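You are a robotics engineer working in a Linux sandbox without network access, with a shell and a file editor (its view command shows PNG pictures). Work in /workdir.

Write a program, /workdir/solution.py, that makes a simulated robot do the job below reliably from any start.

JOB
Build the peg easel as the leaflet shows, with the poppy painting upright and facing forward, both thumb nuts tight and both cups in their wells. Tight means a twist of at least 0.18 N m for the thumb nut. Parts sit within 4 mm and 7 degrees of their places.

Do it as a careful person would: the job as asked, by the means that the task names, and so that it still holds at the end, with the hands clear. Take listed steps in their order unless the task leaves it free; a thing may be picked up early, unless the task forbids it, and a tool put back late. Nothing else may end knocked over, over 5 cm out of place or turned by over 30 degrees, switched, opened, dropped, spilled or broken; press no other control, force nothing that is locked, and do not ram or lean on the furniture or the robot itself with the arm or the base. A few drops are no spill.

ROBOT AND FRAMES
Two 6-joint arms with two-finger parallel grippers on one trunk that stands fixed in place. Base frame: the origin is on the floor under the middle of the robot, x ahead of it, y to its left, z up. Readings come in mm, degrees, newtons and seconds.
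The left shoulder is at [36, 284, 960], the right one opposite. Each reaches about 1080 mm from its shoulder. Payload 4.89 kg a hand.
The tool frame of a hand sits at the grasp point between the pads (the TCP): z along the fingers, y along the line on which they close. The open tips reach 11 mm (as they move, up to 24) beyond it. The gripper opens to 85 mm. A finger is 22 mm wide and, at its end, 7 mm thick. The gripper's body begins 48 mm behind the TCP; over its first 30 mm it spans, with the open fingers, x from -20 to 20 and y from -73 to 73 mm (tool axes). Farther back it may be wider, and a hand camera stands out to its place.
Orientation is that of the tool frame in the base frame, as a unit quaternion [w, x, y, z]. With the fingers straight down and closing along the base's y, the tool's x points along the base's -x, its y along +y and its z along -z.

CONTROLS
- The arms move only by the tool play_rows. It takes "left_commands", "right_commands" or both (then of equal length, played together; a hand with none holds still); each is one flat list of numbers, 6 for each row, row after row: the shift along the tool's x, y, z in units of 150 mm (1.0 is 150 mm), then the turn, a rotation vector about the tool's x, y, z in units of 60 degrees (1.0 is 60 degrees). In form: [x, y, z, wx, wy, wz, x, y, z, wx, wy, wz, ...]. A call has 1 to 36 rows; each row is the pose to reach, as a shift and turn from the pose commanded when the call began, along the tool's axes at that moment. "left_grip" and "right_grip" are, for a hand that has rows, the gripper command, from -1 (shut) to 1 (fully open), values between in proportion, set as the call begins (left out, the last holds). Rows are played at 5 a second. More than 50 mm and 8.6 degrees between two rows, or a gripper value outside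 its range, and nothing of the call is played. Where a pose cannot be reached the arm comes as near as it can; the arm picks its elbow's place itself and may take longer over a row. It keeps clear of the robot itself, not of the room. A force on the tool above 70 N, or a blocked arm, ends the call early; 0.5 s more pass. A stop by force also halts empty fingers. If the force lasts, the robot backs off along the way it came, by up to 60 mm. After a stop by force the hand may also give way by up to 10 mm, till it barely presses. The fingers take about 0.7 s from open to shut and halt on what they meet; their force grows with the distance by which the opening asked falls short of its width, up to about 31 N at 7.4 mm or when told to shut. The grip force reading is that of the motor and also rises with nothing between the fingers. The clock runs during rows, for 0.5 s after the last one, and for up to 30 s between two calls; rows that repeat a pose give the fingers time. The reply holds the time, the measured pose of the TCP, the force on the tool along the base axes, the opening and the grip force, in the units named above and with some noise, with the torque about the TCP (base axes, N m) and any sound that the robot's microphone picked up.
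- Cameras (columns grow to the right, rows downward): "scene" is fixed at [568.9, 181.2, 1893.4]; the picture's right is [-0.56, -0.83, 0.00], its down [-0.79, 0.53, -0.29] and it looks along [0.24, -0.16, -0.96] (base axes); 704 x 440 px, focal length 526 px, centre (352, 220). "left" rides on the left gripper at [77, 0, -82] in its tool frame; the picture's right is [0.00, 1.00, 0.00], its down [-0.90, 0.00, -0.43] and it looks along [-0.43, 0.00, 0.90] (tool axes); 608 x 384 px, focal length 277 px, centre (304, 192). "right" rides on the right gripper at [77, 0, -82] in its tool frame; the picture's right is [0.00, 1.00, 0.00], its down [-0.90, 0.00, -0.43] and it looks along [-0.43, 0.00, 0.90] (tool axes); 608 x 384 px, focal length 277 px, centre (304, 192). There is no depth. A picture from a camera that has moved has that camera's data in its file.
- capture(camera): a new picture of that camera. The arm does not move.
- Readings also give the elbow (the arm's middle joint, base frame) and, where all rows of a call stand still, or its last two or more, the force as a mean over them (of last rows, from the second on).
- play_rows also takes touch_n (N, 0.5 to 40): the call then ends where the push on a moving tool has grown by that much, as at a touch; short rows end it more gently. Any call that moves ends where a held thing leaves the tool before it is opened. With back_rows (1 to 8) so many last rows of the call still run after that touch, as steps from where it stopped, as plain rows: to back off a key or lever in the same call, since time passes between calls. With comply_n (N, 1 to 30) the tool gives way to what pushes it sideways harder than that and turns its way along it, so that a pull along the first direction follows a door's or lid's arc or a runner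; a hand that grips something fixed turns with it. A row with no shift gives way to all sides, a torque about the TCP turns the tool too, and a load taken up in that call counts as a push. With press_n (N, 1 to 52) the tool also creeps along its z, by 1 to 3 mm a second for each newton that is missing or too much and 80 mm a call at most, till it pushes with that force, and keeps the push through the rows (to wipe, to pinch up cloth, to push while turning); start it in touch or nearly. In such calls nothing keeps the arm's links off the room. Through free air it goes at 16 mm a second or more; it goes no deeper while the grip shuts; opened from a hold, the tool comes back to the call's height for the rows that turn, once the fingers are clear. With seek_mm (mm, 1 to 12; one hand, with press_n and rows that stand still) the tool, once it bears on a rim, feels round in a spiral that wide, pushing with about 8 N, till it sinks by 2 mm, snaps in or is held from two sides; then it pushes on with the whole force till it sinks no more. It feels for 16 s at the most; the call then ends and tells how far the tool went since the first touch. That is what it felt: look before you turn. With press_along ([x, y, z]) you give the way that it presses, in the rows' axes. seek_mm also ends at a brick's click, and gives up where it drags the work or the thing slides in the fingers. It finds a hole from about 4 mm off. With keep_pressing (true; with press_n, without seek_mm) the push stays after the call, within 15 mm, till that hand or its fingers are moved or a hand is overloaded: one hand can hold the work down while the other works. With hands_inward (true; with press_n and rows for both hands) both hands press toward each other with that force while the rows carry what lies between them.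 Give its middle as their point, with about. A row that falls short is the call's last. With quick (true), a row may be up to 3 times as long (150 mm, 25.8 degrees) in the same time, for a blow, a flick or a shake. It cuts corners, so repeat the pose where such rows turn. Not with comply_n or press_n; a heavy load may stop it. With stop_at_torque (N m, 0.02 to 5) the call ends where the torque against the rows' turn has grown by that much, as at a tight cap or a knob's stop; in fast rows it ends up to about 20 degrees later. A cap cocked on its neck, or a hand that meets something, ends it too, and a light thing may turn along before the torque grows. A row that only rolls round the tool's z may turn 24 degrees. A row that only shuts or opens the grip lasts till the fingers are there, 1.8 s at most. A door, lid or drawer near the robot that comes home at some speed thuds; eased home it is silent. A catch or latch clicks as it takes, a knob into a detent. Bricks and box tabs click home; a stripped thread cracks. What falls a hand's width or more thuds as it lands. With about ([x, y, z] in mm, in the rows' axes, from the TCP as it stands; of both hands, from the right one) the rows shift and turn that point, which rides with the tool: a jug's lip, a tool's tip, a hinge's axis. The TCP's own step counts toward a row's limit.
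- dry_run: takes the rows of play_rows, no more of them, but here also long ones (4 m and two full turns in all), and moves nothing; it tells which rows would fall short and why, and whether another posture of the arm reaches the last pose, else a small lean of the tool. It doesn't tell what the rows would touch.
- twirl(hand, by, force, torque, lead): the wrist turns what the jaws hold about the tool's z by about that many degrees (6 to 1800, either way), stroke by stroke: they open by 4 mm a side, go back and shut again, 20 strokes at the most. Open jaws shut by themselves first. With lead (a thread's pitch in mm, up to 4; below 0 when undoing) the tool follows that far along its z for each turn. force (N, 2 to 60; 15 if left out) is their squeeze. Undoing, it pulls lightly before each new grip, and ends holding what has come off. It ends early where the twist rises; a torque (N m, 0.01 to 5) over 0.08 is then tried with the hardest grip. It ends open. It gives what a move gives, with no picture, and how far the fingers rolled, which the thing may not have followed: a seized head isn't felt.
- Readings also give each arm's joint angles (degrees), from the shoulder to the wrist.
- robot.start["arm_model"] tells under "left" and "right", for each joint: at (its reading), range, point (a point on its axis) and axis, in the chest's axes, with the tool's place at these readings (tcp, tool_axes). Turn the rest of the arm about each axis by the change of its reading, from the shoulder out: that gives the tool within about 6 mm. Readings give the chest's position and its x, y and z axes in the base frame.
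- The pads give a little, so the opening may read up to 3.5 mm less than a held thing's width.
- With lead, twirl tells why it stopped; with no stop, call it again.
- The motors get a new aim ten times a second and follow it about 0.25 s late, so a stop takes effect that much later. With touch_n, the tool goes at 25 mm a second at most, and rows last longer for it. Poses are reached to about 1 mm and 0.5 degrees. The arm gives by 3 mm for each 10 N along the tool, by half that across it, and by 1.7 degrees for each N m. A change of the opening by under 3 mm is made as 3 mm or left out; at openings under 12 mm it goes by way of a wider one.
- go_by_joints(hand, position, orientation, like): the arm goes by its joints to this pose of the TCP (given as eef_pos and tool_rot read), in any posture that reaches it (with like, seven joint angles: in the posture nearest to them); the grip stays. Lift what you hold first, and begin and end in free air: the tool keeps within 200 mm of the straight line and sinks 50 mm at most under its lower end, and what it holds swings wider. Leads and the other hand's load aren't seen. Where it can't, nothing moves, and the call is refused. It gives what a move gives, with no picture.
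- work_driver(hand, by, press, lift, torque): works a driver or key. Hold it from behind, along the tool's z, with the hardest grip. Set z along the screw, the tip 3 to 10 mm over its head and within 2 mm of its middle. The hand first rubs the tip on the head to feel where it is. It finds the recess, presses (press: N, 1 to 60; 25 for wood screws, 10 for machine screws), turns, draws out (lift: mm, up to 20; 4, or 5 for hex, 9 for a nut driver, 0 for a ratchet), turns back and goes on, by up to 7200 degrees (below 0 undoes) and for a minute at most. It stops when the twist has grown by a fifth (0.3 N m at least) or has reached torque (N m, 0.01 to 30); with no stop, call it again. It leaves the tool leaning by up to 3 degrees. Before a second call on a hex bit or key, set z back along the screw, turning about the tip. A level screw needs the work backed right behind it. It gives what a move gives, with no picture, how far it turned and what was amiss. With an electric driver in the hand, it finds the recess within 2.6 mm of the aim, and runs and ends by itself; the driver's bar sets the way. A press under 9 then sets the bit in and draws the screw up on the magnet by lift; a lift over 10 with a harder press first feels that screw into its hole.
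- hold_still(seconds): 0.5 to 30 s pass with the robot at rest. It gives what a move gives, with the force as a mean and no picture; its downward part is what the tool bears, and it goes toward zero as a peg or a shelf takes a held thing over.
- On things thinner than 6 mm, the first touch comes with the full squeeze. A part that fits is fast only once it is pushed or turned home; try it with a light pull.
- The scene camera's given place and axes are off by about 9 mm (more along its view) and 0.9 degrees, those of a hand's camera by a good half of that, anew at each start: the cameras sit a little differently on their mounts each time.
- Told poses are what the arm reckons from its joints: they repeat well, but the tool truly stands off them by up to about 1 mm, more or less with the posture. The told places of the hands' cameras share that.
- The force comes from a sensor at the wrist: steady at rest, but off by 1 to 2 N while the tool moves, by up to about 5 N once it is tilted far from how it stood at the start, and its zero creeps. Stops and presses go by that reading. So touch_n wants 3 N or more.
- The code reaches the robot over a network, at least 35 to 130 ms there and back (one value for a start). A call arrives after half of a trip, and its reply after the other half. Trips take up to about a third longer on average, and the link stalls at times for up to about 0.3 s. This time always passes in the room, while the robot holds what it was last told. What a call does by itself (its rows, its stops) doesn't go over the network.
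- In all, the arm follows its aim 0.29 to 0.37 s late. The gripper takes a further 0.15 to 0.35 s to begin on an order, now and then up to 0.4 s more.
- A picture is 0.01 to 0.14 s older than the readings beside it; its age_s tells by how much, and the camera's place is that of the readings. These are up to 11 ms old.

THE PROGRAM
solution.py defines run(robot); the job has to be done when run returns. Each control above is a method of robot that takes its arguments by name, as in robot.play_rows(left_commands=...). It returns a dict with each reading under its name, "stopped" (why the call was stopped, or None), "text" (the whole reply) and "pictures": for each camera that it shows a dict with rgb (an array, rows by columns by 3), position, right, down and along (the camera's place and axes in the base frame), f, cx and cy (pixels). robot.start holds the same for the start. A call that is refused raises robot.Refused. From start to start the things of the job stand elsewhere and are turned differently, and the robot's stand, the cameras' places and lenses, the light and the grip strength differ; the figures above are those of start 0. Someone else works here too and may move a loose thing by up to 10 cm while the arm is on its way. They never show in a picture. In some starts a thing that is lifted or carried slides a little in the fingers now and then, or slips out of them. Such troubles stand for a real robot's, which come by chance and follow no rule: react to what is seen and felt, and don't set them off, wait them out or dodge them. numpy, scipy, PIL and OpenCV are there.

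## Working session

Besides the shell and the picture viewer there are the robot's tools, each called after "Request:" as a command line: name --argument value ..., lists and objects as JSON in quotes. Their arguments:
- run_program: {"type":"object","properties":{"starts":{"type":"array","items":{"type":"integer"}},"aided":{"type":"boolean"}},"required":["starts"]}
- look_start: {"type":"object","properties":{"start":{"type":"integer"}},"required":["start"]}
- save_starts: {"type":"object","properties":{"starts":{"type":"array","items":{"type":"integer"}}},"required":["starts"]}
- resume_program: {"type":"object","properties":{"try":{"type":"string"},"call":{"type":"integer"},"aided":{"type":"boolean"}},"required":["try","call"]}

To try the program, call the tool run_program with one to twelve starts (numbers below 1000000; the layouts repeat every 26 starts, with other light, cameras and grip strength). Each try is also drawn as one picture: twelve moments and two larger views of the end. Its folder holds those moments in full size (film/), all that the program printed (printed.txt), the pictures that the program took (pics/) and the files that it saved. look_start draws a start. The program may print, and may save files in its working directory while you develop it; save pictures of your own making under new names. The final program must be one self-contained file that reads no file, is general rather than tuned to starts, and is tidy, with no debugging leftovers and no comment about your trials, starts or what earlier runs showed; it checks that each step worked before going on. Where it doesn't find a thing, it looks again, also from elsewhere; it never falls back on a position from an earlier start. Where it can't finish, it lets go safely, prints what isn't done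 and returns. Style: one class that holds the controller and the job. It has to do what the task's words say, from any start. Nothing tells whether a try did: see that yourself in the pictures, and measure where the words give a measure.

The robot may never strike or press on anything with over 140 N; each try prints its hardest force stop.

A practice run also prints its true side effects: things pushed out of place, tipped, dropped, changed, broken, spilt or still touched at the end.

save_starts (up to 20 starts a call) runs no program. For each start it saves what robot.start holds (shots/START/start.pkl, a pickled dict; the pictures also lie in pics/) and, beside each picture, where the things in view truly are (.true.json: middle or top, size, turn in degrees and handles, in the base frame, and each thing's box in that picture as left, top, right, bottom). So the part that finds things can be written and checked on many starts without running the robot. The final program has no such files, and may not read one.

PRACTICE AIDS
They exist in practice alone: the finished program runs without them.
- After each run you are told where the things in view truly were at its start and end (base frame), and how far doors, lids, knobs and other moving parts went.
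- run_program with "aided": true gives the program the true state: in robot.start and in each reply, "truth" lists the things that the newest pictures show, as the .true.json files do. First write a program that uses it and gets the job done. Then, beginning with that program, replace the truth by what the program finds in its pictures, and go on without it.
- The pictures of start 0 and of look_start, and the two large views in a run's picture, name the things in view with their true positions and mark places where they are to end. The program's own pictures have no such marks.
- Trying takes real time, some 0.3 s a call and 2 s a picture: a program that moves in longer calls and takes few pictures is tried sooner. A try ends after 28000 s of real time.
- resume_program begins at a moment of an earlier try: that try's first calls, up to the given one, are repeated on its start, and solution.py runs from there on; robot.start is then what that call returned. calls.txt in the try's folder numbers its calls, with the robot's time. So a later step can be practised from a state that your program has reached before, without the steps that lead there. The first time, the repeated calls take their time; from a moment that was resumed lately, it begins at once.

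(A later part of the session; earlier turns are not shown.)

```bash
cd /workdir; cat src/50_look.py src/80_job.py; cat dev/trace.py
```

```text
    # ------------------------------------------------------------ looking

    def survey(self, jitter):
        """Pictures of the whole table from both hands."""
        views = [(800, 440, 330, -10, 8), (840, 280, 300, -80, 5), (830, 40, 320, -70, -12),
                 (810, 60, 320, 0, 0), (820, 90, 290, 100, 8), (800, 300, 320, 70, 12)]
        pictures = []
        for side, sign in SIDES.items():
            if self.held[side]:
                continue
            self.park_other(side)
            for view in views:
                x, y, distance, yaw, pitch = view + jitter * self.random.normal(size=5) * [30, 40, 15, 15, 5]
                pose = turn("z", yaw * sign) @ turn("y", pitch) @ DOWN
                pose = shift(*[x, y * sign, self.table.height] - carry(pose @ LENS, [0, -36, distance + 10])) @ pose
                if self.route(side, pose) is not None:
                    self.travel(side, pose, gap=85)
                    pictures.append(self.capture(side))
        return pictures

    def calibrate(self, pictures, things, reaches, slack=0):
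        """Fits how the cameras sit on the hands together with the poses of things."""
        unknowns = [self.unknown(self.mount, side, [5, 5, 6, 0.6, 0.6, 0.6]) for side in SIDES]
        for thing in things:
            flat = thing.model is BASE or thing.model is BOARD
            unknowns.append(self.freedom(thing, [10, 10, 0.05, 0.05, 0.05, 5] if flat else [3, 3, 2, 2, 2, 2]))
        self.fit(pictures, unknowns, reaches, slack)

    def find_base(self, pictures):
        """Finds the base, and with it roughly how the cameras sit on the hands."""
        for pose in self.outline_guesses(BASE, BASE.rests[0], pictures, self.window(), 3):
            base, self.mount = self.new_thing(BASE, pose), {side: EYE for side in SIDES}
            self.calibrate(pictures, [base], (4, 4, 3, 2, 1.5, 1.5), slack=14)
            if self.likeness(pictures, base) > self.enough(BASE):
                self.base, self.things = base, [base]
                return

    def sharpen(self, pictures):
        """Calibrates the cameras on all large things that are known, and then takes out each picture's own drift."""
        things, drifts = [t for t in self.things if t.model.colour in ("wood", "board")], self.drifts(pictures)
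        self.calibrate(pictures, things, (3, 2, 1.5))
        self.fit(pictures, drifts, (3, 2, 1.5), also=things)

    def find_edges(self, pictures):
        """Finds the table's near edge, and the foot of the leaflet behind the boards."""
        boards = np.mean([board.pose[0, 3] for board in self.all_of(BOARD)])
        grid = self.grid(((boards - 290, -500), (boards - 165, 500)), 2.0)
        edges = self.slopes_from_above(pictures, "canvas", grid, self.table.height).real.mean(1)
        self.table.near, self.table.far = grid[0][np.argmax(edges), 0], boards + 170

    def window(self, beyond=0):
        """The corners of the part of the table on which things are looked for."""
        near, far = self.table.near or 600, self.table.far or 1060
        return np.array([(near, -590 - beyond), (far + beyond, 590 + beyond)])

    def find_all(self, model, count, pictures):
        """Adds things of a model to the known ones, till there are count of them."""
        rests = model.rests if self.doubt else model.rests[:1]
        for likeness, thing in self.search(model, pictures, self.window(), rests, 3 + 2 * count + self.doubt):
            if likeness > self.enough(model) and len(self.all_of(model)) < count and not self.crowded(thing):
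                self.things.append(thing)
        if model is BOARD and len(self.all_of(model)) == count:
            self.sharpen(pictures)
            self.find_edges(pictures)

    def take_stock(self):
        """Finds the table's edge and every part, looking again from other places for what is missing."""
        pictures = self.survey(jitter=False)
        self.trim_cameras(pictures)
        self.balance_cameras(pictures)
        for self.doubt in range(4):
            if self.doubt:
                pictures += self.survey(jitter=True)
            if self.base:
                self.sharpen(pictures)
            else:
                self.find_base(pictures)
            for model, count in STOCK:
                if self.base and len(self.all_of(model)) < count:
                    self.find_all(model, count, pictures)
            missing = [model.name for model, count in STOCK if len(self.all_of(model)) < count]
            if not missing:
                break
        else:
            raise Setback("not found: " + ", ".join(missing))
        self.sharpen(pictures)
        self.things.append(self.new_thing(RACK, self.all_of(PAINTING)[0].pose))

    def vantage(self, side, points, distance, slants, taken=(), without=None, coming=()):
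        """A tool pose within easy reach that shows the points well, from another side than the eyes taken.

        It keeps clear of the poses that the other tool is coming to.
        """
        centre, other = points.mean(0), np.vstack([self.other_arm(side, pose) for pose in [None, *coming]])
        balls = self.body(OTHER[side], self.aim[OTHER[side]], self.gap(OTHER[side]))
        things = [(t.model, self.where(t)) for t in self.things if t is not without]
        rolls = np.array([turn("z", roll) for roll in range(0, 360, 30)])
        poses, costs = [], []
        for slant, azimuth in product({*slants, min(slants) - 15}, range(0, 360, 20)):
            ray = shift(*centre) @ turn("z", azimuth) @ turn("y", 180 - slant)
            alike = sum(max(0, 1 - angle(-ray[:3, 2], before - centre) / 60) for before in taken)
            for scale in (1, 1.25, 1.6):
                hid = 1 - self.unblocked(carry(ray, [0, 0, -scale * distance]), points, balls, things).mean()
                poses += list(ray @ rolls @ shift(0, 0.12 * scale * distance, -scale * distance) @ inverse(LENS))
                costs += [5 * hid + 4 * alike + 3 * (scale - 1) + 0.7 * (slant not in slants)] * len(rolls)
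        joints, spare = self.solve_joints(side, poses)
        effort = length((joints - self.solve_joints(side, self.aim[side])[0]) * [1, 1, 0.6, 0.6, 0.6, 0.3])
        order = [k for k in np.argsort(costs + effort / 100) if spare[k] > 10]
        clear = (poses[k] for k in order if self.free_room(side, poses[k], other, 85) > 14)
        return next((pose for pose in islice(clear, 6) if self.route(side, pose) is not None), None)

    def look_at(self, side, points, distance, count, slants=(20, 35), without=None):
        """Up to count pictures of the points from different sides."""
        pictures = []
        for _ in range(count):
            taken = [picture.told[:3, 3] for picture in pictures]
            pose = self.vantage(side, points, distance, slants, taken, without)
            if pose is None:
                self.park_other(side)
                pose = self.vantage(side, points, distance, slants, taken, without)
            if pose is not None:
                self.travel(side, pose, gap=85)
                pictures.append(self.capture(side))
        return pictures

    def loose(self):
        return [t for t in self.things if t.seat is None and t.model.grasps and not self.is_held(t)]

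    def is_gone(self, pictures, thing):
        """Whether the pictures show a thing's place well, and the thing is not there."""
        shown = sum(self.in_sight(p, carry(thing.pose, thing.model.cloud), thing).mean() for p in pictures
                    if length(p.told[:3, 3] - self.middle(thing)) < 380)
        if shown < 1.3 or self.likeness(pictures, thing) > 0.8 * thing.model.enough:
            return False
        before = thing.pose
        if self.settle(pictures, thing, rough=True) > thing.model.enough:
            return False
        thing.pose = before
        return True

    def lose(self, thing):
        """Books a thing as fallen to the table, to be looked for."""
        thing.pose, thing.seat = shift(*self.middle(thing)[:2], self.table.height) @ thing.model.rests[0], None
        self.lost.append(thing)

    def free_hand(self, thing):
        """The empty hand that is nearest to a thing."""
        empty = [side for side in SIDES if not self.held[side]]
        return max(empty, key=lambda side: SIDES[side] * (self.middle(thing)[1] - 1))

    def find_again(self, thing):
        """Looks for a thing that is missed, round its place and then all over the table; tells whether it has moved."""
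        model, centre = thing.model, np.r_[self.middle(thing)[:2], self.table.height + 10]
        family = self.family(thing)
        side = self.free_hand(thing)
        around = centre + np.vstack([ring(70, 8)[0], ring(130, 8)[0]])
        pictures = []
        for reach in (150, 1000, 1000):
            if reach < 1000:
                pictures += self.look_at(side, around, 330 if len(family) == 1 else 470, 3, (10, 25), thing)
            else:
                pictures += self.survey(jitter=len(pictures) > 3)
            window = np.clip([centre[:2] - reach, centre[:2] + reach], *self.window(90))
            everything, self.things = self.things, [t for t in self.things if not any(t is f for f in family)]
            found = [t for likeness, t in self.search(model, pictures, window, model.rests)
                     if likeness > self.enough(model) and not self.crowded(t)]
            self.things = everything
            if found:
                thing.pose = found[0].pose
                return length((self.middle(thing) - centre)[:2]) > 8
        raise Setback(f"the {model.name} cannot be found")

    def inspect(self, thing, side):
        """Measures a loose thing from close by, and follows up whatever is seen to have been moved."""
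        model = thing.model
        for _ in range(3):
            pictures = self.look_at(side, carry(thing.pose, model.cloud[::3]), 165 + 0.7 * model.radius,
                                    3 if model.round else 2, without=thing)
            others = [t for t in self.loose() if t is not thing and self.is_gone(pictures, t)]
            best = self.unstick(pictures, thing, self.settle(pictures, thing, rough=True))
            if model.round and best < 0.8:
                window = self.middle(thing)[:2] + [[-30, -30], [30, 30]]
                everything, self.things = self.things, [t for t in self.things if t is not thing]
                for likeness, other in self.search(model, pictures, window, model.rests, 2):
                    if likeness > best and not self.crowded(other):
                        best, thing.pose = likeness, other.pose
                self.things = everything
            moved = [self.find_again(other) for other in others + [thing] * int(best < self.enough(model))]
            if best >= self.enough(model) and not any(moved):
                return pictures
        raise Setback(f"the {model.name} cannot be made out")

    # ------------------------------------------------------------ the job

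    def task(self, model, seat, entry, tight=None, play=0.4, mouths=((0, 0, 0),), hosts=(), way=-MAST[:3, 2],
             slants=STEEP):
        """A part's seat on the base and how it gets there.

        The part goes along way; entry and tight tell how far before the seat it first meets the easel and where its
        mouths (points of the part) have to be right within play. hosts are the sides of the uprights that take it.
        """
        return Record(model=model, seat=seat, entry=entry, tight=tight or entry, play=play, hosts=hosts, way=way,
                      mouths=np.array(mouths, float), slants=slants, depths=(2, 16) if slants is LEVEL else (2,),
                      yaw=-90 if model is UPRIGHT or model is PEG else 90, twin=EYE,
                      part=None, unseen=0, checks=0, crept=False, fast=False, done=False)

    def leaflet(self):
        """The tasks in the order of the leaflet."""
        feet, both = MAST @ shift(z=-SOCKET_DEPTH), (-1, 1)

        def pair(y, z):
            return [(-60, y, z), (60, y, z)]

        return ([self.task(UPRIGHT, feet @ shift(-60 * sign), SOCKET_DEPTH) for sign in both]
                + [self.task(PEG, feet @ shift(-60 * sign, -8, 56) @ turn("x", 90), 26, mouths=[(0, 0, -26)],
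                             hosts=[-sign], way=MAST[:3, 1]) for sign in both]
                + [self.task(LEDGE, feet @ shift(0, -11, 63.5), 206.5, 176.5, 0.5, pair(11, 0), both, slants=LEVEL),
                   self.task(PAINTING, feet @ shift(0, -17, 83.5), 15, 10, 0.7, pair(0, 0)),
                   self.task(HOLDER, feet @ shift(0, -11, 204.5), 65.5, 26.5, 0.6, pair(11, 9), both, slants=LEVEL),
                   self.task(RAIL, feet @ shift(z=240), 30, 30, 0.6, pair(0, 0), both, slants=LEVEL)]
                + [self.task(NUT, feet @ shift(60 * sign, 0, 256), 14, hosts=[sign], slants=LEVEL) for sign in both]
                + [self.task(CUP, shift(45 * sign, -78.5, 20), 10, way=-UP) for sign in both])

    def stand(self, task):
        """Where the base is worked on: between the boards, near the table's edge and away from the next long part.

        With its front away from the robot, it is turned a little so that the nearer arm gets round to the wells.
        """
        x = np.clip(EASY_REACH, self.table.near + 118, self.table.near + 148)
        y = np.mean([board.pose[1, 3] for board in self.all_of(BOARD)])
        yaw = task.yaw + 1.5 * np.degrees(np.arctan2(y, x)) * (task.yaw > 0)
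        aside = 25 * np.sign(y - self.middle(self.all_of(UPRIGHT if task.yaw < 0 else LEDGE)[0])[1])
        places = []
        for ahead, left in product(np.arange(0, max(FULL_REACH - x, 1), 10), range(-40, 41, 4)):
            pose = shift(x + ahead, y + left, self.table.height) @ turn("z", yaw)
            room = self.room_among(self.base_at(pose), self.family(self.base), 10)
            places.append((2 * ahead + abs(left - aside) - 20 * room, len(places), pose))
        return min(places)[2]

    def let_go(self, task, keep):
        """Frees the hands, unless keep lets one hold on to its part."""
        for side in SIDES:
            thing, self.aim[side] = self.held[side], self.tool(side)
            if not thing:
                continue
            if thing is self.base:
                flat = frame(np.r_[thing.pose[:2, 3], self.table.height], UP, thing.pose[:3, 1] * [1, 1, 0])
                if self.still_holds(side):
                    self.set_down(side, flat)
                else:
                    self.draw_back(side, thing.width + 12)
                thing.pose = flat
            elif self.still_holds(side):
                self.withdraw(side, task)
                if not keep:
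                    self.put_away(side)
            else:
                height, misses = self.offsets(task, thing.pose)
                if height < task.entry + 30 and length(misses).max() < 8:
                    self.book(task, thing, 0.0)
                else:
                    self.lose(thing)
                self.draw_back(side, thing.width + 12)
< truncated lines 265-292 >
            task.checks = 4 * (task.model is PEG and task.done)

    def secure_pegs(self):
        """Sets the pegs home again where carrying the base or turning a nut has worked them out."""
        covered = self.all_of(LEDGE)[0].seat is not None
        for task in self.tasks:
            while task.checks:
                task.checks -= 1
                pictures = self.examine(task)
                height = self.offsets(task, self.where(task.part))[0]
                task.crept = height > 3.5
                if not pictures or not task.checks or not 1.5 < height < (6 if covered else task.entry):
                    task.checks, task.done = 0, covered or bool(pictures) and not task.crept
                elif covered:
                    self.pull_home(task, pictures, height)
                else:
                    self.push_home(task)

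    def do(self, task):
        """Sets the base right for a task and mounts its part, unless an earlier task turns out to need doing again."""
        if task.yaw != self.yaw or apart(self.base.pose, self.site)[0] > 35:
            self.set_base(task)
        self.secure_pegs()
        if self.next_task() is task:
            self.install(task)
            task.done, task.crept = True, False
            if task.model is NUT:
                self.doubt_pegs()

    def set_base(self, task):
        """Brings the base to its stand, laying aside what is in its way."""
        self.let_go(task, keep=False)
        self.yaw = None
        self.doubt_pegs()
        for _ in range(4):
            self.site = self.stand(task)
            if self.move_base(self.site):
                self.site, self.yaw = self.base.pose, task.yaw
                return self.review()
            self.make_room()
        raise Setback("the base cannot be carried to its place")

    def next_task(self):
        """The first task that is open, unless other kinds of parts have been built over its place."""
        tasks = list(dropwhile(lambda task: task.done, self.tasks))
        return tasks[0] if tasks and all(t.model is tasks[0].model for t in tasks if t.done) else None

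    def persist(self, step, task):
        """Does a step, and does it again after each setback."""
        self.berth = 0
        for attempt in range(8):
            try:
                self.doubt = min(max(attempt - 1, 0), 3)
                if attempt:
                    self.recover(task, keep=attempt % 2)
                return step(task)
            except TROUBLES as trouble:
                print(f"Setback: {trouble}.")
        raise Setback("too many setbacks")

    def build(self):
        self.take_stock()
        for _ in range(2 * len(self.tasks)):
            task = self.next_task()
            if task is None:
                break
            self.persist(self.do, task)
            if all(task.done for task in self.tasks):
                self.persist(lambda _: self.review(), task)

    def clear_hands(self):
        self.park_other("left")
        self.park_other("right")

    def run(self):
        for step in (self.build, lambda: self.let_go(self.next_task(), keep=False), self.clear_hands):
            try:
                step()
            except TROUBLES as trouble:
                print(f"Cannot go on: {trouble}.")
        undone = [task.model.name for task in self.tasks if task.crept or not task.done]
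        print("Not done: " + ", ".join(undone) if undone else "The easel is built.")


def run(robot):
    EaselBuilder(robot).run()


# ======== development tracer
import pickle, time, os, traceback
np.set_printoptions(precision=2, suppress=True, linewidth=200)
COUNT = [0, 0]
KEEP = []; T0 = time.time()
def log(*a):
    with open('log.txt', 'a') as f: print(f"[{COUNT[0]}]", *a, file=f)
_print = print
def print(*a, **k):
    if not k: log('PRINT', *a)
    _print(*a, **k)
_call = EaselBuilder.call
def call(self, control, **k):
    COUNT[0] += 1
    r = _call(self, control, **k)
    if control == 'capture': COUNT[1] += 1
    extra = {a: (np.round(v, 2).tolist() if not isinstance(v, (str, bool)) else v) for a, v in k.items() if 'commands' not in a and a != 'camera'}
    side = 'left' if 'left_commands' in k or k.get('hand') == 'left' else 'right'
    sound = [l for l in r['text'].split('\n') if 'sound' in l.lower() or 'heard' in l.lower()]
    if control != 'capture' and control != 'hold_still' and (r.get('stopped') or sound or any('grip' not in a for a in extra) or extra.get(side + '_grip') == -1):
        log('   ', side[0], control if control != 'play_rows' else '', extra, 'pos', np.array(self.reading[side + '_eef_pos']), 'F', np.array(self.reading[side + '_force']), 'T', np.array(self.reading[side + '_torque']),
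            'gap', self.reading[side + '_finger_gap'], (r.get('stopped') or '').replace('the force on the tool changed by as much as was asked','TOUCH').split('; the commanded')[0][:250], *sound, {a: v for a, v in r.items() if not a.startswith(('left_', 'right_', 'chest', 'pictures', 'truth', 'text', 'stopped', 'left j', 'right j')) and a != 't'} or '')
    return r
EaselBuilder.call = call
def wrap(name, before=None, after=None):
    f = getattr(EaselBuilder, name)
    def g(self, *a, **k):
        if before: before(self, *a, **k)
        try: r = f(self, *a, **k)
        except Setback as e:
            if not getattr(e, 'told', 0): e.told = 1; log('SETBACK in', name, ':', e)
            raise
        except Exception as e:
            if not getattr(e, 'told', 0):
                import traceback; e.told = 1; log('SETBACK BUG in', name, ':', traceback.format_exc())
            raise
        if after: after(self, r, *a, **k)
        return r
    setattr(EaselBuilder, name, g)
def overlay(b, p, things, scale=2):
    o = cv2.resize(p.rgb, None, fx=scale, fy=scale, interpolation=cv2.INTER_CUBIC)
    for t in things:
        m = b.match(p, t, 2.5)
        if m:
            for u, n, f, w in zip(m.pixels, m.normals, m.offsets, m.weights):
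                cv2.circle(o, tuple(np.int32((u - n * f + .5) * scale)), 1, (0, 0, 255) if abs(f) < 1 and w > .3 else (255, 0, 255), -1)
    return o
def snap(b, pics, things, tag):
    if pics: cv2.imwrite(f'o{COUNT[0]:04d}_{tag}.jpg', np.hstack([overlay(b, p, things) for p in pics[:3]])[..., ::-1], [1, 85])
def slim(pics): return [Record(**{**vars(p), 'layers': {}}) for p in pics]
def state(b): return {k: v for k, v in vars(b).items() if k != 'robot'}
ALL_MODELS = [BASE, UPRIGHT, LEDGE, HOLDER, RAIL, PAINTING, PEG, NUT, CUP, BLOCK, BOARD, RACK]
class Pk(pickle.Pickler):
    def persistent_id(self, o): return next((m.name for m in ALL_MODELS if m is o), None)
class Un(pickle.Unpickler):
    def persistent_load(self, n): return next(m for m in ALL_MODELS if m.name == n)
def checkpoint(b, tag, extra=None):
    with open(f'c{COUNT[0]:04d}_{tag}.pkl', 'wb') as f: Pk(f).dump((state(b), COUNT[0], extra))
def restore(b, path):
    st, COUNT[0], extra = Un(open(path, 'rb')).load(); vars(b).update(st); return extra
def yaw_of(T): return np.degrees(np.arctan2(T[1, 0], T[0, 0]))
def told(b, t): return f"{t.model.name} {b.middle(t)} yaw {yaw_of(b.where(t)):.1f} tilt {angle(b.where(t)[:3, 2], UP):.1f}"
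wrap('take_stock', after=lambda b, r: (log('stock', b.table, [untwist(b.mount[s]) for s in SIDES]), checkpoint(b, 'stock')))
wrap('inspect', after=lambda b, r, t, s: (log('inspect', s, told(b, t), 'like', round(b.likeness(r, t), 2), len(r)), snap(b, r, [t], 'inspect_' + t.model.name)))
wrap('find_again', before=lambda b, t: log('FIND AGAIN', told(b, t)), after=lambda b, r, t: log('  found', told(b, t)))
wrap('grasp', before=lambda b, t, p, pics: log('grasp', p.side, t.model.name, 'cost', round(p.cost, 1), 'open', p.opening, 'tip', carry(p.grasp.pose, [0, 0, tip(p.grasp.width)]), 'z', p.grasp.pose[:3, 2], 'x', p.grasp.pose[:3, 0], 'DETOUR' * hasattr(p, 'place')))
_cap = EaselBuilder.capture
def capture(self, side):
    p = _cap(self, side); KEEP.append(p); del KEEP[:-4]; return p
EaselBuilder.capture = capture
G0 = {}
wrap('measure_grip', before=lambda b, s: G0.update(g=b.held[s].grip), after=lambda b, r, s: (log('  grip', 'like', round(r, 2), 'change', untwist(shift(z=-12) @ b.held[s].grip @ inverse(G0['g']) @ shift(z=12))), snap(b, KEEP[-1:], [b.held[s]], 'grip')))
def fe0(b, pics, part=None):
    G0.update(g=part and (part.grip if part.seat is None else part.seat), b=b.base.pose)
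    if KEEP_FITS and (part or not any(b.held.values())): checkpoint(b, 'fit', (slim(pics), part))
def fe1(b, r, pics, part=None):
    if part is None and any(b.held.values()): return
    ups = [t for t in b.all_of(UPRIGHT) if t.seat is not None]; h = [part] if part else []
    ch = '' if not part else untwist(shift(z=-12) @ part.grip @ inverse(G0['g']) @ shift(z=12)) if part.seat is None else untwist(inverse(part.meant) @ part.seat)
    log('  fit base', untwist(inverse(G0['b']) @ b.base.pose), 'part', ch, 'like', np.array([[b.likeness([p], t) for p in pics] for t in [b.base] + h]).ravel(),
        'tops', *[(inverse(MAST)[:3, :3] @ (carry(t.seat, [0, 0, 240]) - carry(t.meant, [0, 0, 240]))).round(1) for t in ups])
    snap(b, pics, b.family(b.base) + h, 'fit')
KEEP_FITS = False
wrap('fit_easel', fe0, fe1)
for n in ('travel', 'fetch', 'bring', 'move_base', 'align'): wrap(n)
def tr(b, *names):
    for t in b.reading.get('truth', []):
        if any(n in t['name'] for n in names) and 'board' not in t['name'] and 'leaflet' not in t['name']: log('    TRUE', t['name'], t['centre'], t['yaw'], t['tilt'], 'on mast', carry(inverse(b.base.pose @ MAST @ shift(z=-SOCKET_DEPTH)), t['centre']).round(1))

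wrap('fit_grip', before=lambda b, s, P: G0.update(g2=b.held[s].grip), after=lambda b, r, s, P: len(P) > 1 and log('  grip2', 'like', round(r, 2), 'change', untwist(shift(z=-12) @ b.held[s].grip @ inverse(G0['g2']) @ shift(z=12))))
def pl1(b, r, side, poses, gap=None, **k):
    if not r and not k and apart(b.tool(side), b.aim[side])[0] > 3: log('  SHORT', side, b.aim[side][:3, 3], apart(b.tool(side), b.aim[side]), *[l for l in b.reading['text'].split('\n') if 'row ' in l])
wrap('play', after=pl1)

def al1(b, r, side, task):
    log('  aligned', untwist(inverse(b.base.pose @ b.seat_of(task, task.twin, task.tight + 4)) @ b.held[side].pose))
wrap('align', after=al1)
wrap('advance', after=lambda b, r, side, task, *a, **k: log('  left', round(b.height_left(side, task), 1)))
wrap('enter', after=lambda b, r, side, task, feel: log('  entered', r, round(b.height_left(side, task), 1)))
def ex1(b, r, task):
    if r:
        h, m = b.offsets(task, b.where(task.part))
        log('EXAMINED', task.model.name, 'like', round(b.likeness(r, task.part), 2), 'height', round(h, 1), 'miss', length(m).round(1), 'lean', round(angle(task.part.seat[:3, 2], task.part.meant[:3, 2]), 1), 'HOME' if b.is_home(task) else 'not home'); snap(b, r, b.family(b.base), 'examine')
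    else: log('EXAMINED', task.model.name, 'GONE'); snap(b, KEEP[-3:], b.family(b.base), 'examine')
    tr(b, task.model.name)
wrap('examine', after=ex1)
wrap('install', before=lambda b, task: (log('=== install', task.model.name, 't', b.reading['t'], 'real', round(time.time() - T0)), checkpoint(b, 'install')))
wrap('move_base', before=lambda b, goal: (log('=== move base'), checkpoint(b, 'move')))
wrap('make_room', before=lambda b: log('MAKE ROOM'))
wrap('recover', before=lambda b, task, keep: checkpoint(b, 'recover'))
for n in ('observe', 'put_away', 'lay_down', 'take_hold_again', 'tighten', 'check_hold'): wrap(n)

wrap('survey', before=lambda b, jitter: log('survey; known', [t.model.name for t in b.things]))
wrap('review', before=lambda b: log('review'), after=lambda b, r: (log('reviewed', [t.done for t in b.tasks]), snap(b, KEEP[-2:], b.family(b.base), 'review')))
wrap('run', after=lambda b, r: log('END t', b.reading['t'], 'real', round(time.time() - T0), 'pics', COUNT[1]))
def pegs(b):
    M = inverse(b.base.pose @ MAST @ shift(z=-SOCKET_DEPTH))
    return [carry(M, t['centre']).round(1).tolist() for t in b.reading.get('truth', []) if t['name'] == 'easel peg']
def st1(b, r, side, goal, gap, sink=0, **k):
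    T = np.array(b.reading[side + '_torque']) @ b.aim[side][:3, :3]
    if gap > 30: log('     back t', b.reading['t'], 'j', b.reading[side + '_joint angles'][6])
    else: log('     stroke t', b.reading['t'], 'j', b.reading[side + '_joint angles'][6], 'Tz', round(T[2], 3), 'other F', b.force(OTHER[side]))
wrap('stroke', after=st1)
wrap('choose_hands', after=lambda b, p, t, *a: log('  hands', p.side, p.end, round(p.cost, 1), t.model.name, p.grasp.pose[:3, 2], p.grasp.pose[:3, 0], 'grip', inverse(p.grip)[:3, 2], inverse(p.grip)[:3, 0]))
wrap('pull_home', before=lambda b, t, p, h: log('PULL')); wrap('push_home', before=lambda b, t: log('PUSH'))
wrap('tighten', after=lambda b, r, t, p: log('  tightened', t.fast, 't', b.reading['t']))
wrap('capture', after=lambda b, r, s: b.tasks[3].done and pegs(b) and log('     pegs', b.reading['t'], pegs(b)))
wrap('choose_drag', after=lambda b, p, t: log('DRAG', told(b, t), p and (p.side, round(p.cost, 1), p.move, p.tool[:3, 2])))
def last_look(b, r, pics, thing, *a, **k):
    if sys._getframe(2).f_code.co_name == 'grasp': log('  last look', thing.model.name, np.array([b.likeness([p], thing) for p in pics]), 'points', round(b.agreement(pics[:1], thing)[1]))
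import sys
wrap('settle', after=last_look)
LATEST = []
wrap('capture', after=lambda b, r, s: LATEST.append(b.reading.get('truth', [])) or LATEST.__delitem__(slice(0, -3)))
NAME_OF = {'base': 'easel base', 'upright': 'easel upright', 'ledge': 'canvas ledge', 'holder': 'top canvas holder', 'rail': 'head rail', 'painting': 'poppy field painting', 'peg': 'easel peg', 'nut': 'thumb nut', 'cup': 'dipper cup'}
def verdict(b, r):
    if not b.base: return
    log('OWN base', b.base.pose[:2, 3], round(yaw_of(b.base.pose), 1), 'fast', [t.fast for t in b.tasks[8:10]])
    T = list(b.robot.capture(camera='scene').get('truth', [])) + [t for L in LATEST[::-1] for t in L]
    if not T: return
    q = next(t for t in T if t['name'] == 'easel base'); B = shift(*q['centre'][:2], 740) @ turn('z', q['yaw']); out = []; ok = True
    for task in b.tasks:
        P = B @ task.seat; c = carry(P, task.model.middle); C = [t for t in T if t['name'] == NAME_OF[task.model.name]]
        t = min(C, key=lambda t: length(c - t['centre']) // 15) if C else None
        if t is None or length(c - t['centre']) > 40: out.append(task.model.name + ' UNSEEN'); ok &= task.model is PEG; continue
        d, tilt = length(c - t['centre']), abs(t['tilt'] - angle(P[:3, 2], UP))
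        yaw = 0 if task.model.round else abs((t['yaw'] - q['yaw'] + 180) % 360 - 180)
        if task.model is UPRIGHT or task.model is RAIL: yaw = min(yaw, 180 - yaw)
        good = d < 4 and tilt < 7 and yaw < 7; ok &= good
        out.append(f"{task.model.name[:3]} {d:.1f}" + ('' if good else f" BAD tilt {tilt:.0f} yaw {yaw:.0f}"))
    log('VERDICT', 'OK' if ok else 'FAILED', ' | '.join(out))
wrap('run', after=verdict)
```

```bash
cd /workdir; cat src/30_see.py src/40_find.py
```

```text
    # ------------------------------------------------------------ pictures and edge fitting

    def capture(self, side):
        """A picture of a hand's camera; the hand's aim is set to where the camera's place says it is."""
        shot = self.call("capture", camera=side)["pictures"][side]
        told, other = frame(shot["position"], shot["along"], shot["down"]) @ self.trim[side], OTHER[side]
        self.aim[side] = told @ inverse(LENS)
        return Record(side=side, rgb=np.asarray(shot["rgb"]), f=shot["f"], gap=self.gap(side), layers={},
                      centre=np.array([shot["cx"], shot["cy"]]) - 0.5, told=told, error=EYE, tools=dict(self.aim),
                      read=self.tool(side) @ LENS, other=self.body(other, self.aim[other], self.gap(other)))

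    def trim_cameras(self, pictures):
        """Takes out a steady offset between the place that a camera tells and the one that its hand's pose gives."""
        for side in SIDES:
            own = [picture for picture in pictures if picture.side == side]
            slopes = np.reshape([np.c_[p.told[:3, :3], np.eye(3)] for p in own], (-1, 6))
            errors = np.ravel([(p.read - p.told)[:3, 3] for p in own])
            offset = np.linalg.solve(slopes.T @ slopes + np.diag([0.02] * 3 + [0.2] * 3), slopes.T @ errors)[:3]
            if length(offset) > 0.9:
                self.trim[side], self.aim[side] = shift(*offset), self.tool(side)
                for picture in own:
                    picture.told = picture.told @ self.trim[side]

    def balance_cameras(self, pictures):
        """Takes out each camera's colour cast and dimness, by the table's top: it is bluer than what lies on it."""
        x, y = self.grid(self.window() + [[120, 0], [-70, 0]], 10.0)
        points = np.c_[x.ravel(), y.ravel(), np.full(x.size, self.table.height)]
        for side in {picture.side for picture in pictures}:
            colours = np.vstack([self.shown_at(p, "colours", points)[self.in_sight(p, points)]
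                                 for p in pictures if p.side == side])
            order = np.argsort((colours[:, 2] + 4) / (colours[:, 0] + 4))
            gains = TABLE_COLOUR / np.median(colours[order[len(order) * 3 // 4:]], axis=0)
            self.gains[side] = gains / min(gains[1], 1)
        for picture in pictures:
            picture.layers.clear()

    def lens(self, picture):
        return picture.told @ self.mount[picture.side] @ picture.error

    def layer(self, picture, name):
        """A picture prepared for one purpose: how much it shows of some colour, or a mask of the fingers or of the
        backdrop (the floor and wide grey faces, against which a cup's colour tells nothing)."""
        if name not in picture.layers:
            if name == "fingers":
                mask = finger_mask(picture.gap, LENS @ self.mount[picture.side], picture)
                image = cv2.dilate(mask, np.ones((7, 7), np.uint8))
            elif name == "backdrop":
                lens, pixels = self.lens(picture), np.dstack(np.indices(picture.rgb.shape[:2])[::-1])
                sights = np.dstack([(pixels - picture.centre) / picture.f, np.ones(pixels.shape[:2])]) @ lens[:3, :3].T
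                depths = (lens[2, 3] - self.table.height) / np.maximum(-sights[..., 2], 0.01)
                ahead = lens[0, 3] + sights[..., 0] * depths
                grey = np.uint8(self.layer(picture, "metal") > 0.4)
                wide = cv2.morphologyEx(grey, cv2.MORPH_OPEN, np.ones((61, 61), np.uint8))
                image = np.float32(cv2.dilate(wide | (ahead < (self.table.near or 0)), np.ones((5, 5), np.uint8)))
            else:
                image = cv2.GaussianBlur(balanced(picture.rgb, self.gains[picture.side]), (0, 0), 0.7)
                r, g, b = cv2.split(image + 4)
                if name == "red":
                    image = np.clip(13 * (r - 2 * g + b) / (r + g + b) - 0.75, 0, 1)
                elif name == "brass":
                    glare = (g > 0.955 * r) & (r > 0.93 * g) & (g > 190) & (b < 0.9 * g)
                    image = np.maximum(np.clip(10 * (g - b) / (g + b) - 2.2, 0, 1) * (r > 0.9 * g), glare)
                elif name in ("wood", "board"):
                    image = r + g - 1.6 * b
                elif name == "metal":
                    r, g, b = cv2.split(np.log(cv2.GaussianBlur(image, (0, 0), 1.0) + 8))
                    pink, warm = (r + b) / 2 - g, r - b
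                    table = min(np.percentile(np.r_[0, pink[(warm < 0.15) & (g > 4.6)]], 25), -0.04)
                    image = np.float32(np.clip(60 * (pink - table - 0.022), 0, 1) * np.clip(12 * (0.24 - warm), 0, 1))
                elif name == "rim":
                    image = np.maximum(b - cv2.GaussianBlur(b, (0, 0), 1.6), 0)
                elif name == "canvas":
                    image = b
            picture.layers[name] = image
        return picture.layers[name]

    def shown_at(self, picture, name, points):
        return sample(self.layer(picture, name), project(picture, self.lens(picture), points[None])[0])[0]

    def pose_in(self, picture, thing):
        for side, held in self.held.items():
            if held is thing:
                return picture.tools[side] @ thing.grip
        return self.where(thing)

    def unblocked(self, eye, points, balls, poses):
        """Which points can be seen from eye past an arm's balls and past things, given as pairs of model and pose."""
        rays = points - eye
        balls = balls[(balls[:, 3] > 3) & (length(balls[:, :3] - eye) - balls[:, 3] < length(rays).max(initial=0))]
        along = np.clip(rays @ (balls[:, :3] - eye).T / (rays ** 2).sum(1)[:, None], 0, 1)
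        free = (length(eye + along[..., None] * rays[:, None] - balls[:, :3]) > balls[:, 3] + 1).all(1)
        for model, pose in poses:
            middle = carry(pose, model.middle) - eye
            along = np.clip(rays @ middle / (rays ** 2).sum(1), 0, 1)
            if model is not BOARD and (length(along[:, None] * rays - middle) < model.radius).any():
                for place, half, is_rod in model.solids:
                    free &= ~hidden(points, eye, pose @ place, half, is_rod)
        return free

    def in_sight(self, picture, points, without=None, border=4):
        """Which points the picture shows, hidden neither by an arm nor by a thing other than without."""
        lens = self.lens(picture)
        pixels, depth = project(picture, lens, points)
        size = np.array(picture.rgb.shape[1::-1])
        seen = (depth > 25) & (depth < 650) & ((pixels > border) & (pixels < size - 1 - border)).all(-1)
        u, v = np.int32(np.clip(pixels, 0, size - 1) + 0.5).T
        seen &= self.layer(picture, "fingers")[v, u] == 0
        if seen.any():
            poses = [(t.model, self.pose_in(picture, t)) for t in self.things if t is not without]
            seen[seen] = self.unblocked(lens[:3, 3], points[seen], picture.other, poses)
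        return seen

    def match(self, picture, thing, reach, slack=0):
        """The edges of the picture within reach pixels of a thing's outline, shifted as a whole by up to slack."""
        pose, lens, model = self.pose_in(picture, thing), self.lens(picture), thing.model
        points, tangents, out, kinds = outline(model, carry(inverse(pose), lens[:3, 3]), picture.f)
        world = carry(pose, points)
        is_floor = (kinds == 0) & (model is CUP and 2 in kinds)
        seen = self.in_sight(picture, world + 20 * is_floor[:, None] * unit(lens[:3, 3] - world), thing)
        if seen.sum() < 5:
            return None
        points, world, kinds = points[seen], world[seen], kinds[seen]
        pixels = project(picture, lens, world)[0]
        along = unit(project(picture, lens, carry(pose, points + tangents[seen]))[0] - pixels)
        normals = along[:, ::-1] * [1, -1]
        outward = project(picture, lens, carry(pose, points + out[seen]))[0] - pixels
        normals *= np.where((outward * normals).sum(1) < 0, -1, 1)[:, None]
        steps = np.arange(-reach - slack - 2, reach + slack + 2.1, 0.5)
        spots = pixels[:, None] + steps[:, None] * normals[:, None]

        def slope(name):
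            profile = sum(sample(self.layer(picture, name), spots + k * along[:, None]) for k in (-0.8, 0.8))
            return (profile[:, :-2] - profile[:, 2:]) / 2

        colours = slope("colours")
        strength = length(colours)
        if model.colour == "wood":
            strength *= np.where((colours @ [1, 1, -1.6] < 0) & (kinds[:, None] > 0), 0.4, 1)
        elif model.colour in ("red", "brass"):
            tinted = np.clip(cv2.blur(slope(model.colour), (7, 1)) * 8, 0.3, 2)
            strength *= np.choose(kinds[:, None], [1, tinted, colours.sum(2) > 0])
        shiny = model is CUP and pose[2, 2] > 0.6 and 2 in kinds
        if shiny:
            strength = np.where(kinds[:, None] == 2, 2 * sample(self.layer(picture, "rim"), spots)[:, 1:-1], strength)
        steps, rows = steps[1:-1], np.arange(len(points))
        centres = np.zeros(len(points))
        if slack:
            shifts = np.indices((2 * slack + 1,) * 2).reshape(2, -1).T - slack
            shifts = shifts[length(shifts) <= slack]
            soft = cv2.blur(np.float32(strength / (strength + 20)), (5, 1))
            votes = soft[rows, np.int32(np.round((shifts @ normals.T - steps[0]) * 2))].mean(1)
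            centres = normals @ shifts[np.argmax(votes * (1 - 0.1 * length(shifts) / slack))]
        inner = strength[:, 1:-1]
        peaks = (inner >= strength[:, :-2]) & (inner > strength[:, 2:])
        best = 1 + np.argmax(peaks * inner * np.exp(-((steps[1:-1] - centres[:, None]) / reach) ** 2), axis=1)
        before, top, after = (strength[rows, best + k] for k in (-1, 0, 1))
        offsets = steps[best] + np.clip(0.25 * (after - before) / np.maximum(2 * top - before - after, 1e-3), -1, 1)
        found = peaks[rows, best - 1] & (top > 6) & (np.abs(offsets - centres) < reach + 0.5)
        worth = np.choose(kinds, [0.4, 0.1, 1.0] if shiny else [0.4, 0.5, 0.7] if model is CUP else [0.5, 1.0, 2.5])
        raised = (world[:, 2] > self.table.height + BOARD_THICKNESS + 3) | (model is BOARD)
        return Record(picture=picture, thing=thing, points=points, normals=normals, offsets=offsets,
                      pixels=pixels + offsets[:, None] * normals, weights=found * np.minimum(top / 18, 1),
                      worth=worth * np.where(raised, 1, 0.3))

    def unknown(self, owner, key, spread, pivot=EYE):
        """An unknown of a fit: the pose owner[key] may be off by about spread (mm, degrees) in the axes of pivot."""
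        return Record(owner=owner, key=key, spread=np.array(spread, float), pivot=pivot, start=owner[key],
                      x=np.zeros(6), thing=None)

    def freedom(self, thing, spread, pivot=None):
        """The unknown for a thing's grip, seat or pose, as it is held, mounted or loose."""
        if self.is_held(thing):
            key, middle = "grip", shift(z=12)
        elif thing.seat is not None:
            key, middle = "seat", thing.seat
        else:
            key, middle = "pose", shift(*carry(thing.pose, thing.model.middle))
        unknown = self.unknown(vars(thing), key, spread, middle if pivot is None else pivot)
        unknown.thing = thing
        return unknown

    def drifts(self, pictures):
        """The unknowns for how far the arms' postures put the cameras off, against that of the first picture."""
        for picture in pictures:
            picture.error = EYE
        return [self.unknown(vars(p), "error", [1.2, 1.2, 1.2, 0.15, 0.15, 0.15]) for p in pictures[1:]]

    def residuals(self, match, unknowns):
        """Pixel errors of matched edges and their slopes over the unknowns."""
        picture, thing = match.picture, match.thing
        pose, lens = self.pose_in(picture, thing), self.lens(picture)
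        world = carry(pose, match.points)
        pixels, depth = project(picture, lens, world)
        errors = ((pixels - match.pixels) * match.normals).sum(1)
        inward = -((pixels - picture.centre) * match.normals).sum(1)
        push = np.c_[match.normals * picture.f, inward] / depth[:, None] @ lens[:3, :3].T
        slopes = np.zeros((len(errors), 6 * len(unknowns)))
        for k, unknown in enumerate(unknowns):
            if unknown.owner is vars(picture) or unknown.key == picture.side:
                sign, pivot = -1, lens
            elif unknown.thing is thing:
                sign, pivot = 1, pose @ inverse(getattr(thing, unknown.key)) @ unknown.pivot @ shift(*unknown.x[:3])
            elif unknown.thing is not None and unknown.thing.model is BASE and thing.seat is not None:
                sign, pivot = 1, unknown.pivot @ shift(*unknown.x[:3])
            else:
                continue
            lever = np.radians(np.cross(world - pivot[:3, 3], push))
            slopes[:, 6 * k:6 * k + 6] = sign * np.c_[push @ pivot[:3, :3], lever @ pivot[:3, :3]]
        return errors, slopes

    def fit(self, pictures, unknowns, reaches=(5, 3, 2, 1.5), slack=0, also=()):
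        """Adjusts the unknowns till the outlines of their things (and of also) lie on the pictures' edges."""
        things = [u.thing for u in unknowns if u.thing] + list(also)
        prior = np.concatenate([0.5 / u.spread for u in unknowns]) ** 2
        for stage, reach in enumerate(reaches):
            matches = [self.match(p, t, reach, 0 if stage else slack) for p in pictures for t in things]
            matches = [m for m in matches if m]
            if not matches:
                break
            trust = np.concatenate([m.weights for m in matches])
            for scale in (2 + slack * (not stage), 0.6, 0.35, 0.35):
                errors, slopes = (np.concatenate(p) for p in zip(*(self.residuals(m, unknowns) for m in matches)))
                weighted = slopes.T * trust / (1 + (errors / (scale * reach)) ** 2) ** 2
                x = np.concatenate([u.x for u in unknowns])
                x -= np.linalg.solve(weighted @ slopes + np.diag(prior), weighted @ errors + prior * x)
                for unknown, part in zip(unknowns, x.reshape(-1, 6)):
                    unknown.x = part
                    step = unknown.pivot @ twist(part) @ inverse(unknown.pivot)
                    unknown.owner[unknown.key] = step @ unknown.start if unknown.thing else unknown.start @ step
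        for side, thing in self.held.items():
            if thing:
                thing.pose = self.aim[side] @ thing.grip

    def agreement(self, pictures, thing, tolerance=1.0):
        """The share of a thing's outline that lies on edges of the pictures, and how many points tell."""
        hits, total = 0.0, 0.0
        for match in filter(None, (self.match(picture, thing, 2.5) for picture in pictures)):
            hits += (match.worth * match.weights * np.exp(-(match.offsets / (1.3 * tolerance)) ** 4)).sum()
            total += match.worth.sum()
        return hits / (total + 3), total

    # ------------------------------------------------------------ finding things

    def new_thing(self, model, pose):
        return Record(model=model, pose=pose, grip=None, seat=None)

    def all_of(self, model):
        return [thing for thing in self.things if thing.model is model]

    def is_held(self, thing):
        return any(thing is held for held in self.held.values())

    def middle(self, thing):
        return carry(self.where(thing), thing.model.middle)

    def from_above(self, picture, name, grid, height):
        """A layer of a picture as seen from straight above at this height, and how well it is seen."""
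        lens = self.lens(picture)
        points = np.dstack([*grid, np.full(grid[0].shape, height)])
        pixels, depth = project(picture, lens, points)
        size = np.array(picture.rgb.shape[1::-1])
        u, v = np.int32(np.clip(pixels, 0, size - 1)).transpose(2, 0, 1)
        known = (depth > 30) & ((pixels > 2) & (pixels < size - 3)).all(-1)
        for mask in ("fingers", "backdrop") if name == "metal" else ("fingers",):
            known &= self.layer(picture, mask)[v, u] == 0
        weight = known * np.clip((lens[2, 3] - height) / length(points - lens[:3, 3]) - 0.45, 0, 0.4)
        return sample(cv2.GaussianBlur(self.layer(picture, name), (0, 0), 0.8), pixels), np.float32(weight)

    def grid(self, window, cell):
        (x0, y0), (x1, y1) = window
        return np.meshgrid(np.arange(x0, x1, cell), np.arange(y0, y1, cell), indexing="ij")

    def slopes_from_above(self, pictures, colour, grid, height):
        """The mean direction of the edges at a height; doubled angles for colours of no fixed contrast."""
        total, weights = 0, 0.15
        for picture in pictures:
            image, weight = self.from_above(picture, colour, grid, height)
            slope = np.gradient(cv2.GaussianBlur(image, (0, 0), 0.7))
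            slope = slope[0] + 1j * slope[1]
            slope /= np.abs(slope) + 10
            total = total + (slope ** 2 if colour == "canvas" else -slope) * weight
            weights = weights + weight
        return np.complex64(total / weights)

    def outline_guesses(self, model, rest, pictures, window, count):
        """Poses at which a model's outline from above suits the pictures."""
        cell = 3.0
        pad = int(model.radius / cell) + 3
        grid = self.grid(np.array(window) + [[-pad * cell], [pad * cell]], cell)
        points, _, out, kinds = outline(model, carry(inverse(rest), [0, 0, 9000]), 1e5)
        points, out = carry(rest, points), unit(out @ rest[:3, :3].T * [1, 1, 0])
        keep = (kinds > 0) & (length(out) > 0.5) & (points[:, 2] > 3)
        keep &= (kinds == 2) | (np.arange(len(kinds)) % 3 == 0)
        spots, normals = (a[keep, 0] + 1j * a[keep, 1] for a in (points, out))
        floor = self.table.height + (0 if model is BASE or model is BOARD else 4)
        levels = floor + 8 * np.round(points[keep, 2] / 8 + 0.01)
        slopes = {level: self.slopes_from_above(pictures, model.colour, grid, level) for level in set(levels)}
        rows, columns = np.array(grid[0].shape) - 2 * pad
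        power = 2 if model.colour == "canvas" else 1
        found = []
        for yaw in range(0, 360, 3):
            rotation = np.exp(1j * np.radians(yaw))
            score = np.zeros((rows, columns), np.complex64)
            for spot, normal, level in zip(spots * rotation / cell, (normals * rotation) ** -power, levels):
                i, j = round(spot.real) + pad, round(spot.imag) + pad
                score += slopes[level][i:i + rows, j:j + columns] * np.complex64(normal)
            score = np.ascontiguousarray(score.real)
            cells = np.argwhere(score >= cv2.dilate(score, np.ones((7, 7), np.uint8)))
            for i, j in cells[np.argsort(-score[tuple(cells.T)])[:4 * count]]:
                found.append((score[i, j], grid[0][i + pad, j + pad], grid[1][i + pad, j + pad], yaw))
        chosen = []
        for _, x, y, yaw in sorted(found, reverse=True)[:60 * count]:
            pose = shift(x, y, floor) @ turn("z", yaw) @ rest
            same = [c for c in chosen if length(carry(c, model.middle) - carry(pose, model.middle)) < 15]
            if len(chosen) < count and len(same) < 3 and all(apart(pose, c)[1] > 50 for c in same):
                if not self.crowded(self.new_thing(model, pose)):
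                    chosen.append(pose)
        return chosen

    def rays(self, pictures, thing):
        """Sight lines through a thing and its surroundings, with how much of the thing's colour each one shows."""
        model = thing.model
        disc = np.indices((27, 27, 1)).reshape(3, -1).T / 13 - [1, 1, 0]
        disc = disc[length(disc) <= 1] * (model.radius + 5)
        rows = [np.zeros((0, 8))]
        for view, picture in enumerate(pictures):
            lens, pose = self.lens(picture), self.pose_in(picture, thing)
            middle = carry(pose, model.middle)
            points = carry(frame(middle, middle - lens[:3, 3], lens[:3, 1]), disc)
            points = points[self.in_sight(picture, points + 6 * unit(lens[:3, 3] - points), thing, border=1)]
            if model is CUP and len(points):
                points = points[self.shown_at(picture, "backdrop", points) < 0.5]
            if len(points) > 40 and length(middle - lens[:3, 3]) < 460:
                tints = np.clip(self.shown_at(picture, model.colour, points), 0, 1)
                since = self.where(thing) @ inverse(pose)
                eyes = np.tile(np.r_[carry(since, lens[:3, 3]), view], (len(points), 1))
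                rows.append(np.c_[carry(since, points), eyes, tints])
        rows = np.vstack(rows)
        return Record(points=rows[:, :3], eyes=rows[:, 3:6], views=rows[:, 6], tints=rows[:, 7])

    def covered(self, rays, model, pose):
        """Which sight lines would show the colour of a model at pose."""
        back = inverse(pose)
        ends, eyes = carry(back, 2 * rays.points - rays.eyes), carry(back, rays.eyes)
        if model is CUP:
            return gleaming(ends, eyes, back[:3, 2])
        return np.any([hidden(ends, eyes, place, half + 0.5, True) for place, half in model.rods], axis=0)

    def overlap(self, rays, model, pose):
        """How well the silhouettes of a model at pose and its colour cover each other, from 0 to 1."""
        covered = self.covered(rays, model, pose)
        return covered @ rays.tints / (np.maximum(covered, rays.tints).sum() + 10)

    def centred(self, rays, model, pose):
        """The pose shifted so that the model's silhouettes are centred on the patches of its colour."""
        covered, stiffness, pull = self.covered(rays, model, pose), np.eye(3), np.zeros(3)
        for view in np.unique(rays.views):
            seen, meant = rays.tints * (rays.views == view), covered * (rays.views == view)
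            if min(seen.sum(), meant.sum()) > 5:
                sight = unit(seen @ (rays.points - rays.eyes))
                across = seen.sum() * (np.eye(3) - np.outer(sight, sight))
                stiffness += across
                pull += across @ ((seen / seen.sum() - meant / meant.sum()) @ rays.points)
        return shift(*np.linalg.solve(stiffness, pull)) @ pose

    def spots(self, colour, pictures, window, count):
        """Points at which the pictures agree on a patch of a colour; on the easel they may lie at any height."""
        grid = self.grid(window, 3.0)
        on_easel = length(np.dstack(grid) - self.base.pose[:2, 3]) < 140
        tallest = self.cloud(self.base)[:, 2].max() + 20 if on_easel.any() else 0
        heights, votes = np.arange(self.table.height + 12, max(tallest, self.table.height + 60), 21), []
        for level, height in enumerate(heights):
            views = [self.from_above(picture, colour, grid, height) for picture in pictures]
            vote = sum(image * weight for image, weight in views) / (0.2 + sum(weight for _, weight in views))
            votes.append(blobs(cv2.GaussianBlur(vote, (0, 0), 1.8), 10) * (on_easel | (level < 3)))
        score = np.max(votes, axis=0)
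        cells = np.argwhere((score >= cv2.dilate(score, np.ones((15, 15), np.uint8))) & (score > 0.05))
        return [np.array([grid[0][i, j], grid[1][i, j], heights[np.argmax([vote[i, j] for vote in votes])]])
                for i, j in cells[np.argsort(-score[tuple(cells.T)])[:count]]]

    def spot_guesses(self, model, pictures, window, count):
        """Poses at which a small coloured part covers spots of its colour."""
        axes = [turn("z", a) @ turn("y", b) for b, step in ((0, 360), (180, 360), (90, 20), (45, 30), (135, 45))
                for a in range(0, 360, step)]
        into, out, poses = shift(*model.middle), shift(*-model.middle), []
        for spot in self.spots(model.colour, pictures, window, count):
            start = shift(*spot) @ shift(z=-13 * (model is CUP)) @ out
            for _ in range(3):
                rays = self.rays(pictures, self.new_thing(model, start))
                start = self.centred(rays, model, start)
            tries = [self.centred(rays, model, self.centred(rays, model, start @ into @ axis @ out)) for axis in axes]
            poses += [pose for pose in tries[:1] if self.overlap(rays, model, pose) > 0.5]
            for pose in sorted(tries, key=lambda pose: -self.overlap(rays, model, pose))[:4 + 4 * (model is CUP)]:
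                best = self.overlap(rays, model, pose)
                for size in np.linspace(1, 0.2, 60 if best > 0.3 else 0):
                    other = pose @ into @ twist(self.random.normal(size=6) * size * [1, 1, 1, 8, 8, 0]) @ out
                    share = self.overlap(rays, model, other)
                    if share > best:
                        best, pose = share, other
                if best > 0.3:
                    poses.append(pose)
        return poses

    def crowded(self, thing):
        """Whether a thing would lie inside another one."""
        model = thing.model
        points, bulk = carry(thing.pose, 0.8 * model.cloud + 0.2 * model.middle), model.solids[0][0][:3, 3]
        others = [t for t in self.things if t is not thing and (t.model is BOARD) == (model is BOARD)
                  and {t.model.name, model.name} != {PEG.name, BLOCK.name}]
        if any(t.model is model and length(carry(self.where(t), bulk) - carry(thing.pose, bulk)) < 13 for t in others):
            return True
        depth = np.min([distances(points, self.where(t) @ place, half, is_rod)
                        for t in others for place, half, is_rod in t.model.solids] + [np.ones(len(points))], axis=0)
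        return (depth < 0).mean() > 0.3 or depth.min() < -6

    def colours_at(self, pictures, thing, points):
        """The colours of those points of a thing that the pictures show."""
        colours = [np.zeros((0, 3))]
        for picture in pictures:
            pose, lens = self.pose_in(picture, thing), self.lens(picture)
            world = carry(pose, points)
            seen = self.in_sight(picture, world, thing)
            seen &= ~np.any([hidden(points, carry(inverse(pose), lens[:3, 3]), *s) for s in thing.model.solids], axis=0)
            if seen.any():
                colours.append(self.shown_at(picture, "colours", world[seen]))
        return np.vstack(colours)

    def likeness(self, pictures, thing):
        """How well the pictures bear out a thing's pose, from 0 to 1, by its edges and its colours."""
        model = thing.model
        share = self.agreement(pictures, thing)[0]
        if model is PAINTING:
            front, back = (self.colours_at(pictures, thing, np.array(list(product(range(-75, 76, 15), [y], (22, 32)))))
                           @ [0, 1, -1.35] > 0 for y in (-8, 8))
            return share * (0.5 + front.sum() + (~back).sum()) / (1 + len(front) + len(back))
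        if model.round and not (model is CUP and self.is_held(thing)):
            pose = self.where(thing)
            overturned = model is CUP and pose[2, 2] < -0.6
            return 0.4 * share + 0.6 * self.overlap(self.rays(pictures, thing), model, pose) - 0.04 * overturned
        return share

    def enough(self, model):
        """The likeness from which a thing counts as seen; it sinks with each search in vain."""
        return (1 - 0.07 * self.doubt) * model.enough

    def settle(self, pictures, thing, rough=False, drifts=()):
        """Fits the pose of a thing that rests somewhere, and tells its likeness."""
        lean = 20 if thing.model.round else 0.05 if thing.model is BASE or thing.model is BOARD else 3
        rise, before = 0.5 if thing.model is BASE or thing.model is BOARD else 4, self.where(thing)
        self.fit(pictures, [self.freedom(thing, [6, 6, rise, lean, lean, max(lean, 4)]), *drifts],
                 (5, 4, 3, 2, 1.5) if rough else (3, 2, 1.5), slack=5 if rough else 0)
        if thing.model.round and thing.seat is None:
            thing.pose = frame(thing.pose[:3, 3], thing.pose[:3, 2], before[:3, 1])
        return self.likeness(pictures, thing)

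    def unstick(self, pictures, thing, likeness):
        """Fits a thing again in case it has caught on the wrong edges: turned over if its ends look alike, and
        from poses nearby if it just falls short."""
        model, start, starts = thing.model, thing.pose, []
        if model is CUP or model is NUT:
            starts += [start @ shift(z=2 * model.middle[2] + extra) @ DOWN for extra in (0, 5)[:1 + (model is NUT)]]
        if 0.7 * model.enough < likeness < model.enough + 0.05:
            starts += [shift(*hop) @ start for hop in ring(5, 6)[0]]
        tries = [(likeness, 0, start)]
        for thing.pose in starts:
            tries.append((self.settle(pictures, thing), -len(tries), thing.pose))
        likeness, _, thing.pose = max(tries)
        return likeness

    def search(self, model, pictures, window, rests, count=5):
        """Candidates for things of a model, with their likeness, the best first."""
        if model.round:
            poses = self.spot_guesses(model, pictures, window, count)
        else:
            poses = [pose for rest in rests for pose in self.outline_guesses(model, rest, pictures, window, count)]
        things = [self.new_thing(model, pose) for pose in poses]
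        found = [[self.settle(pictures, thing, rough=not model.round), thing] for thing in things]
        for rank, pair in enumerate(sorted(found, key=lambda pair: -pair[0])):
            if rank < 3 or model.round and pair[0] > model.enough:
                pair[0] = self.unstick(pictures, pair[1], pair[0])
        return sorted((pair for pair in found if self.is_on_table(pair[1])), key=lambda pair: -pair[0])

    def is_on_table(self, thing):
        lowest = carry(thing.pose, thing.model.cloud)[:, 2].min()
        return lowest > self.table.height - 4 and self.middle(thing)[0] > (self.table.near or 0) - 2
```

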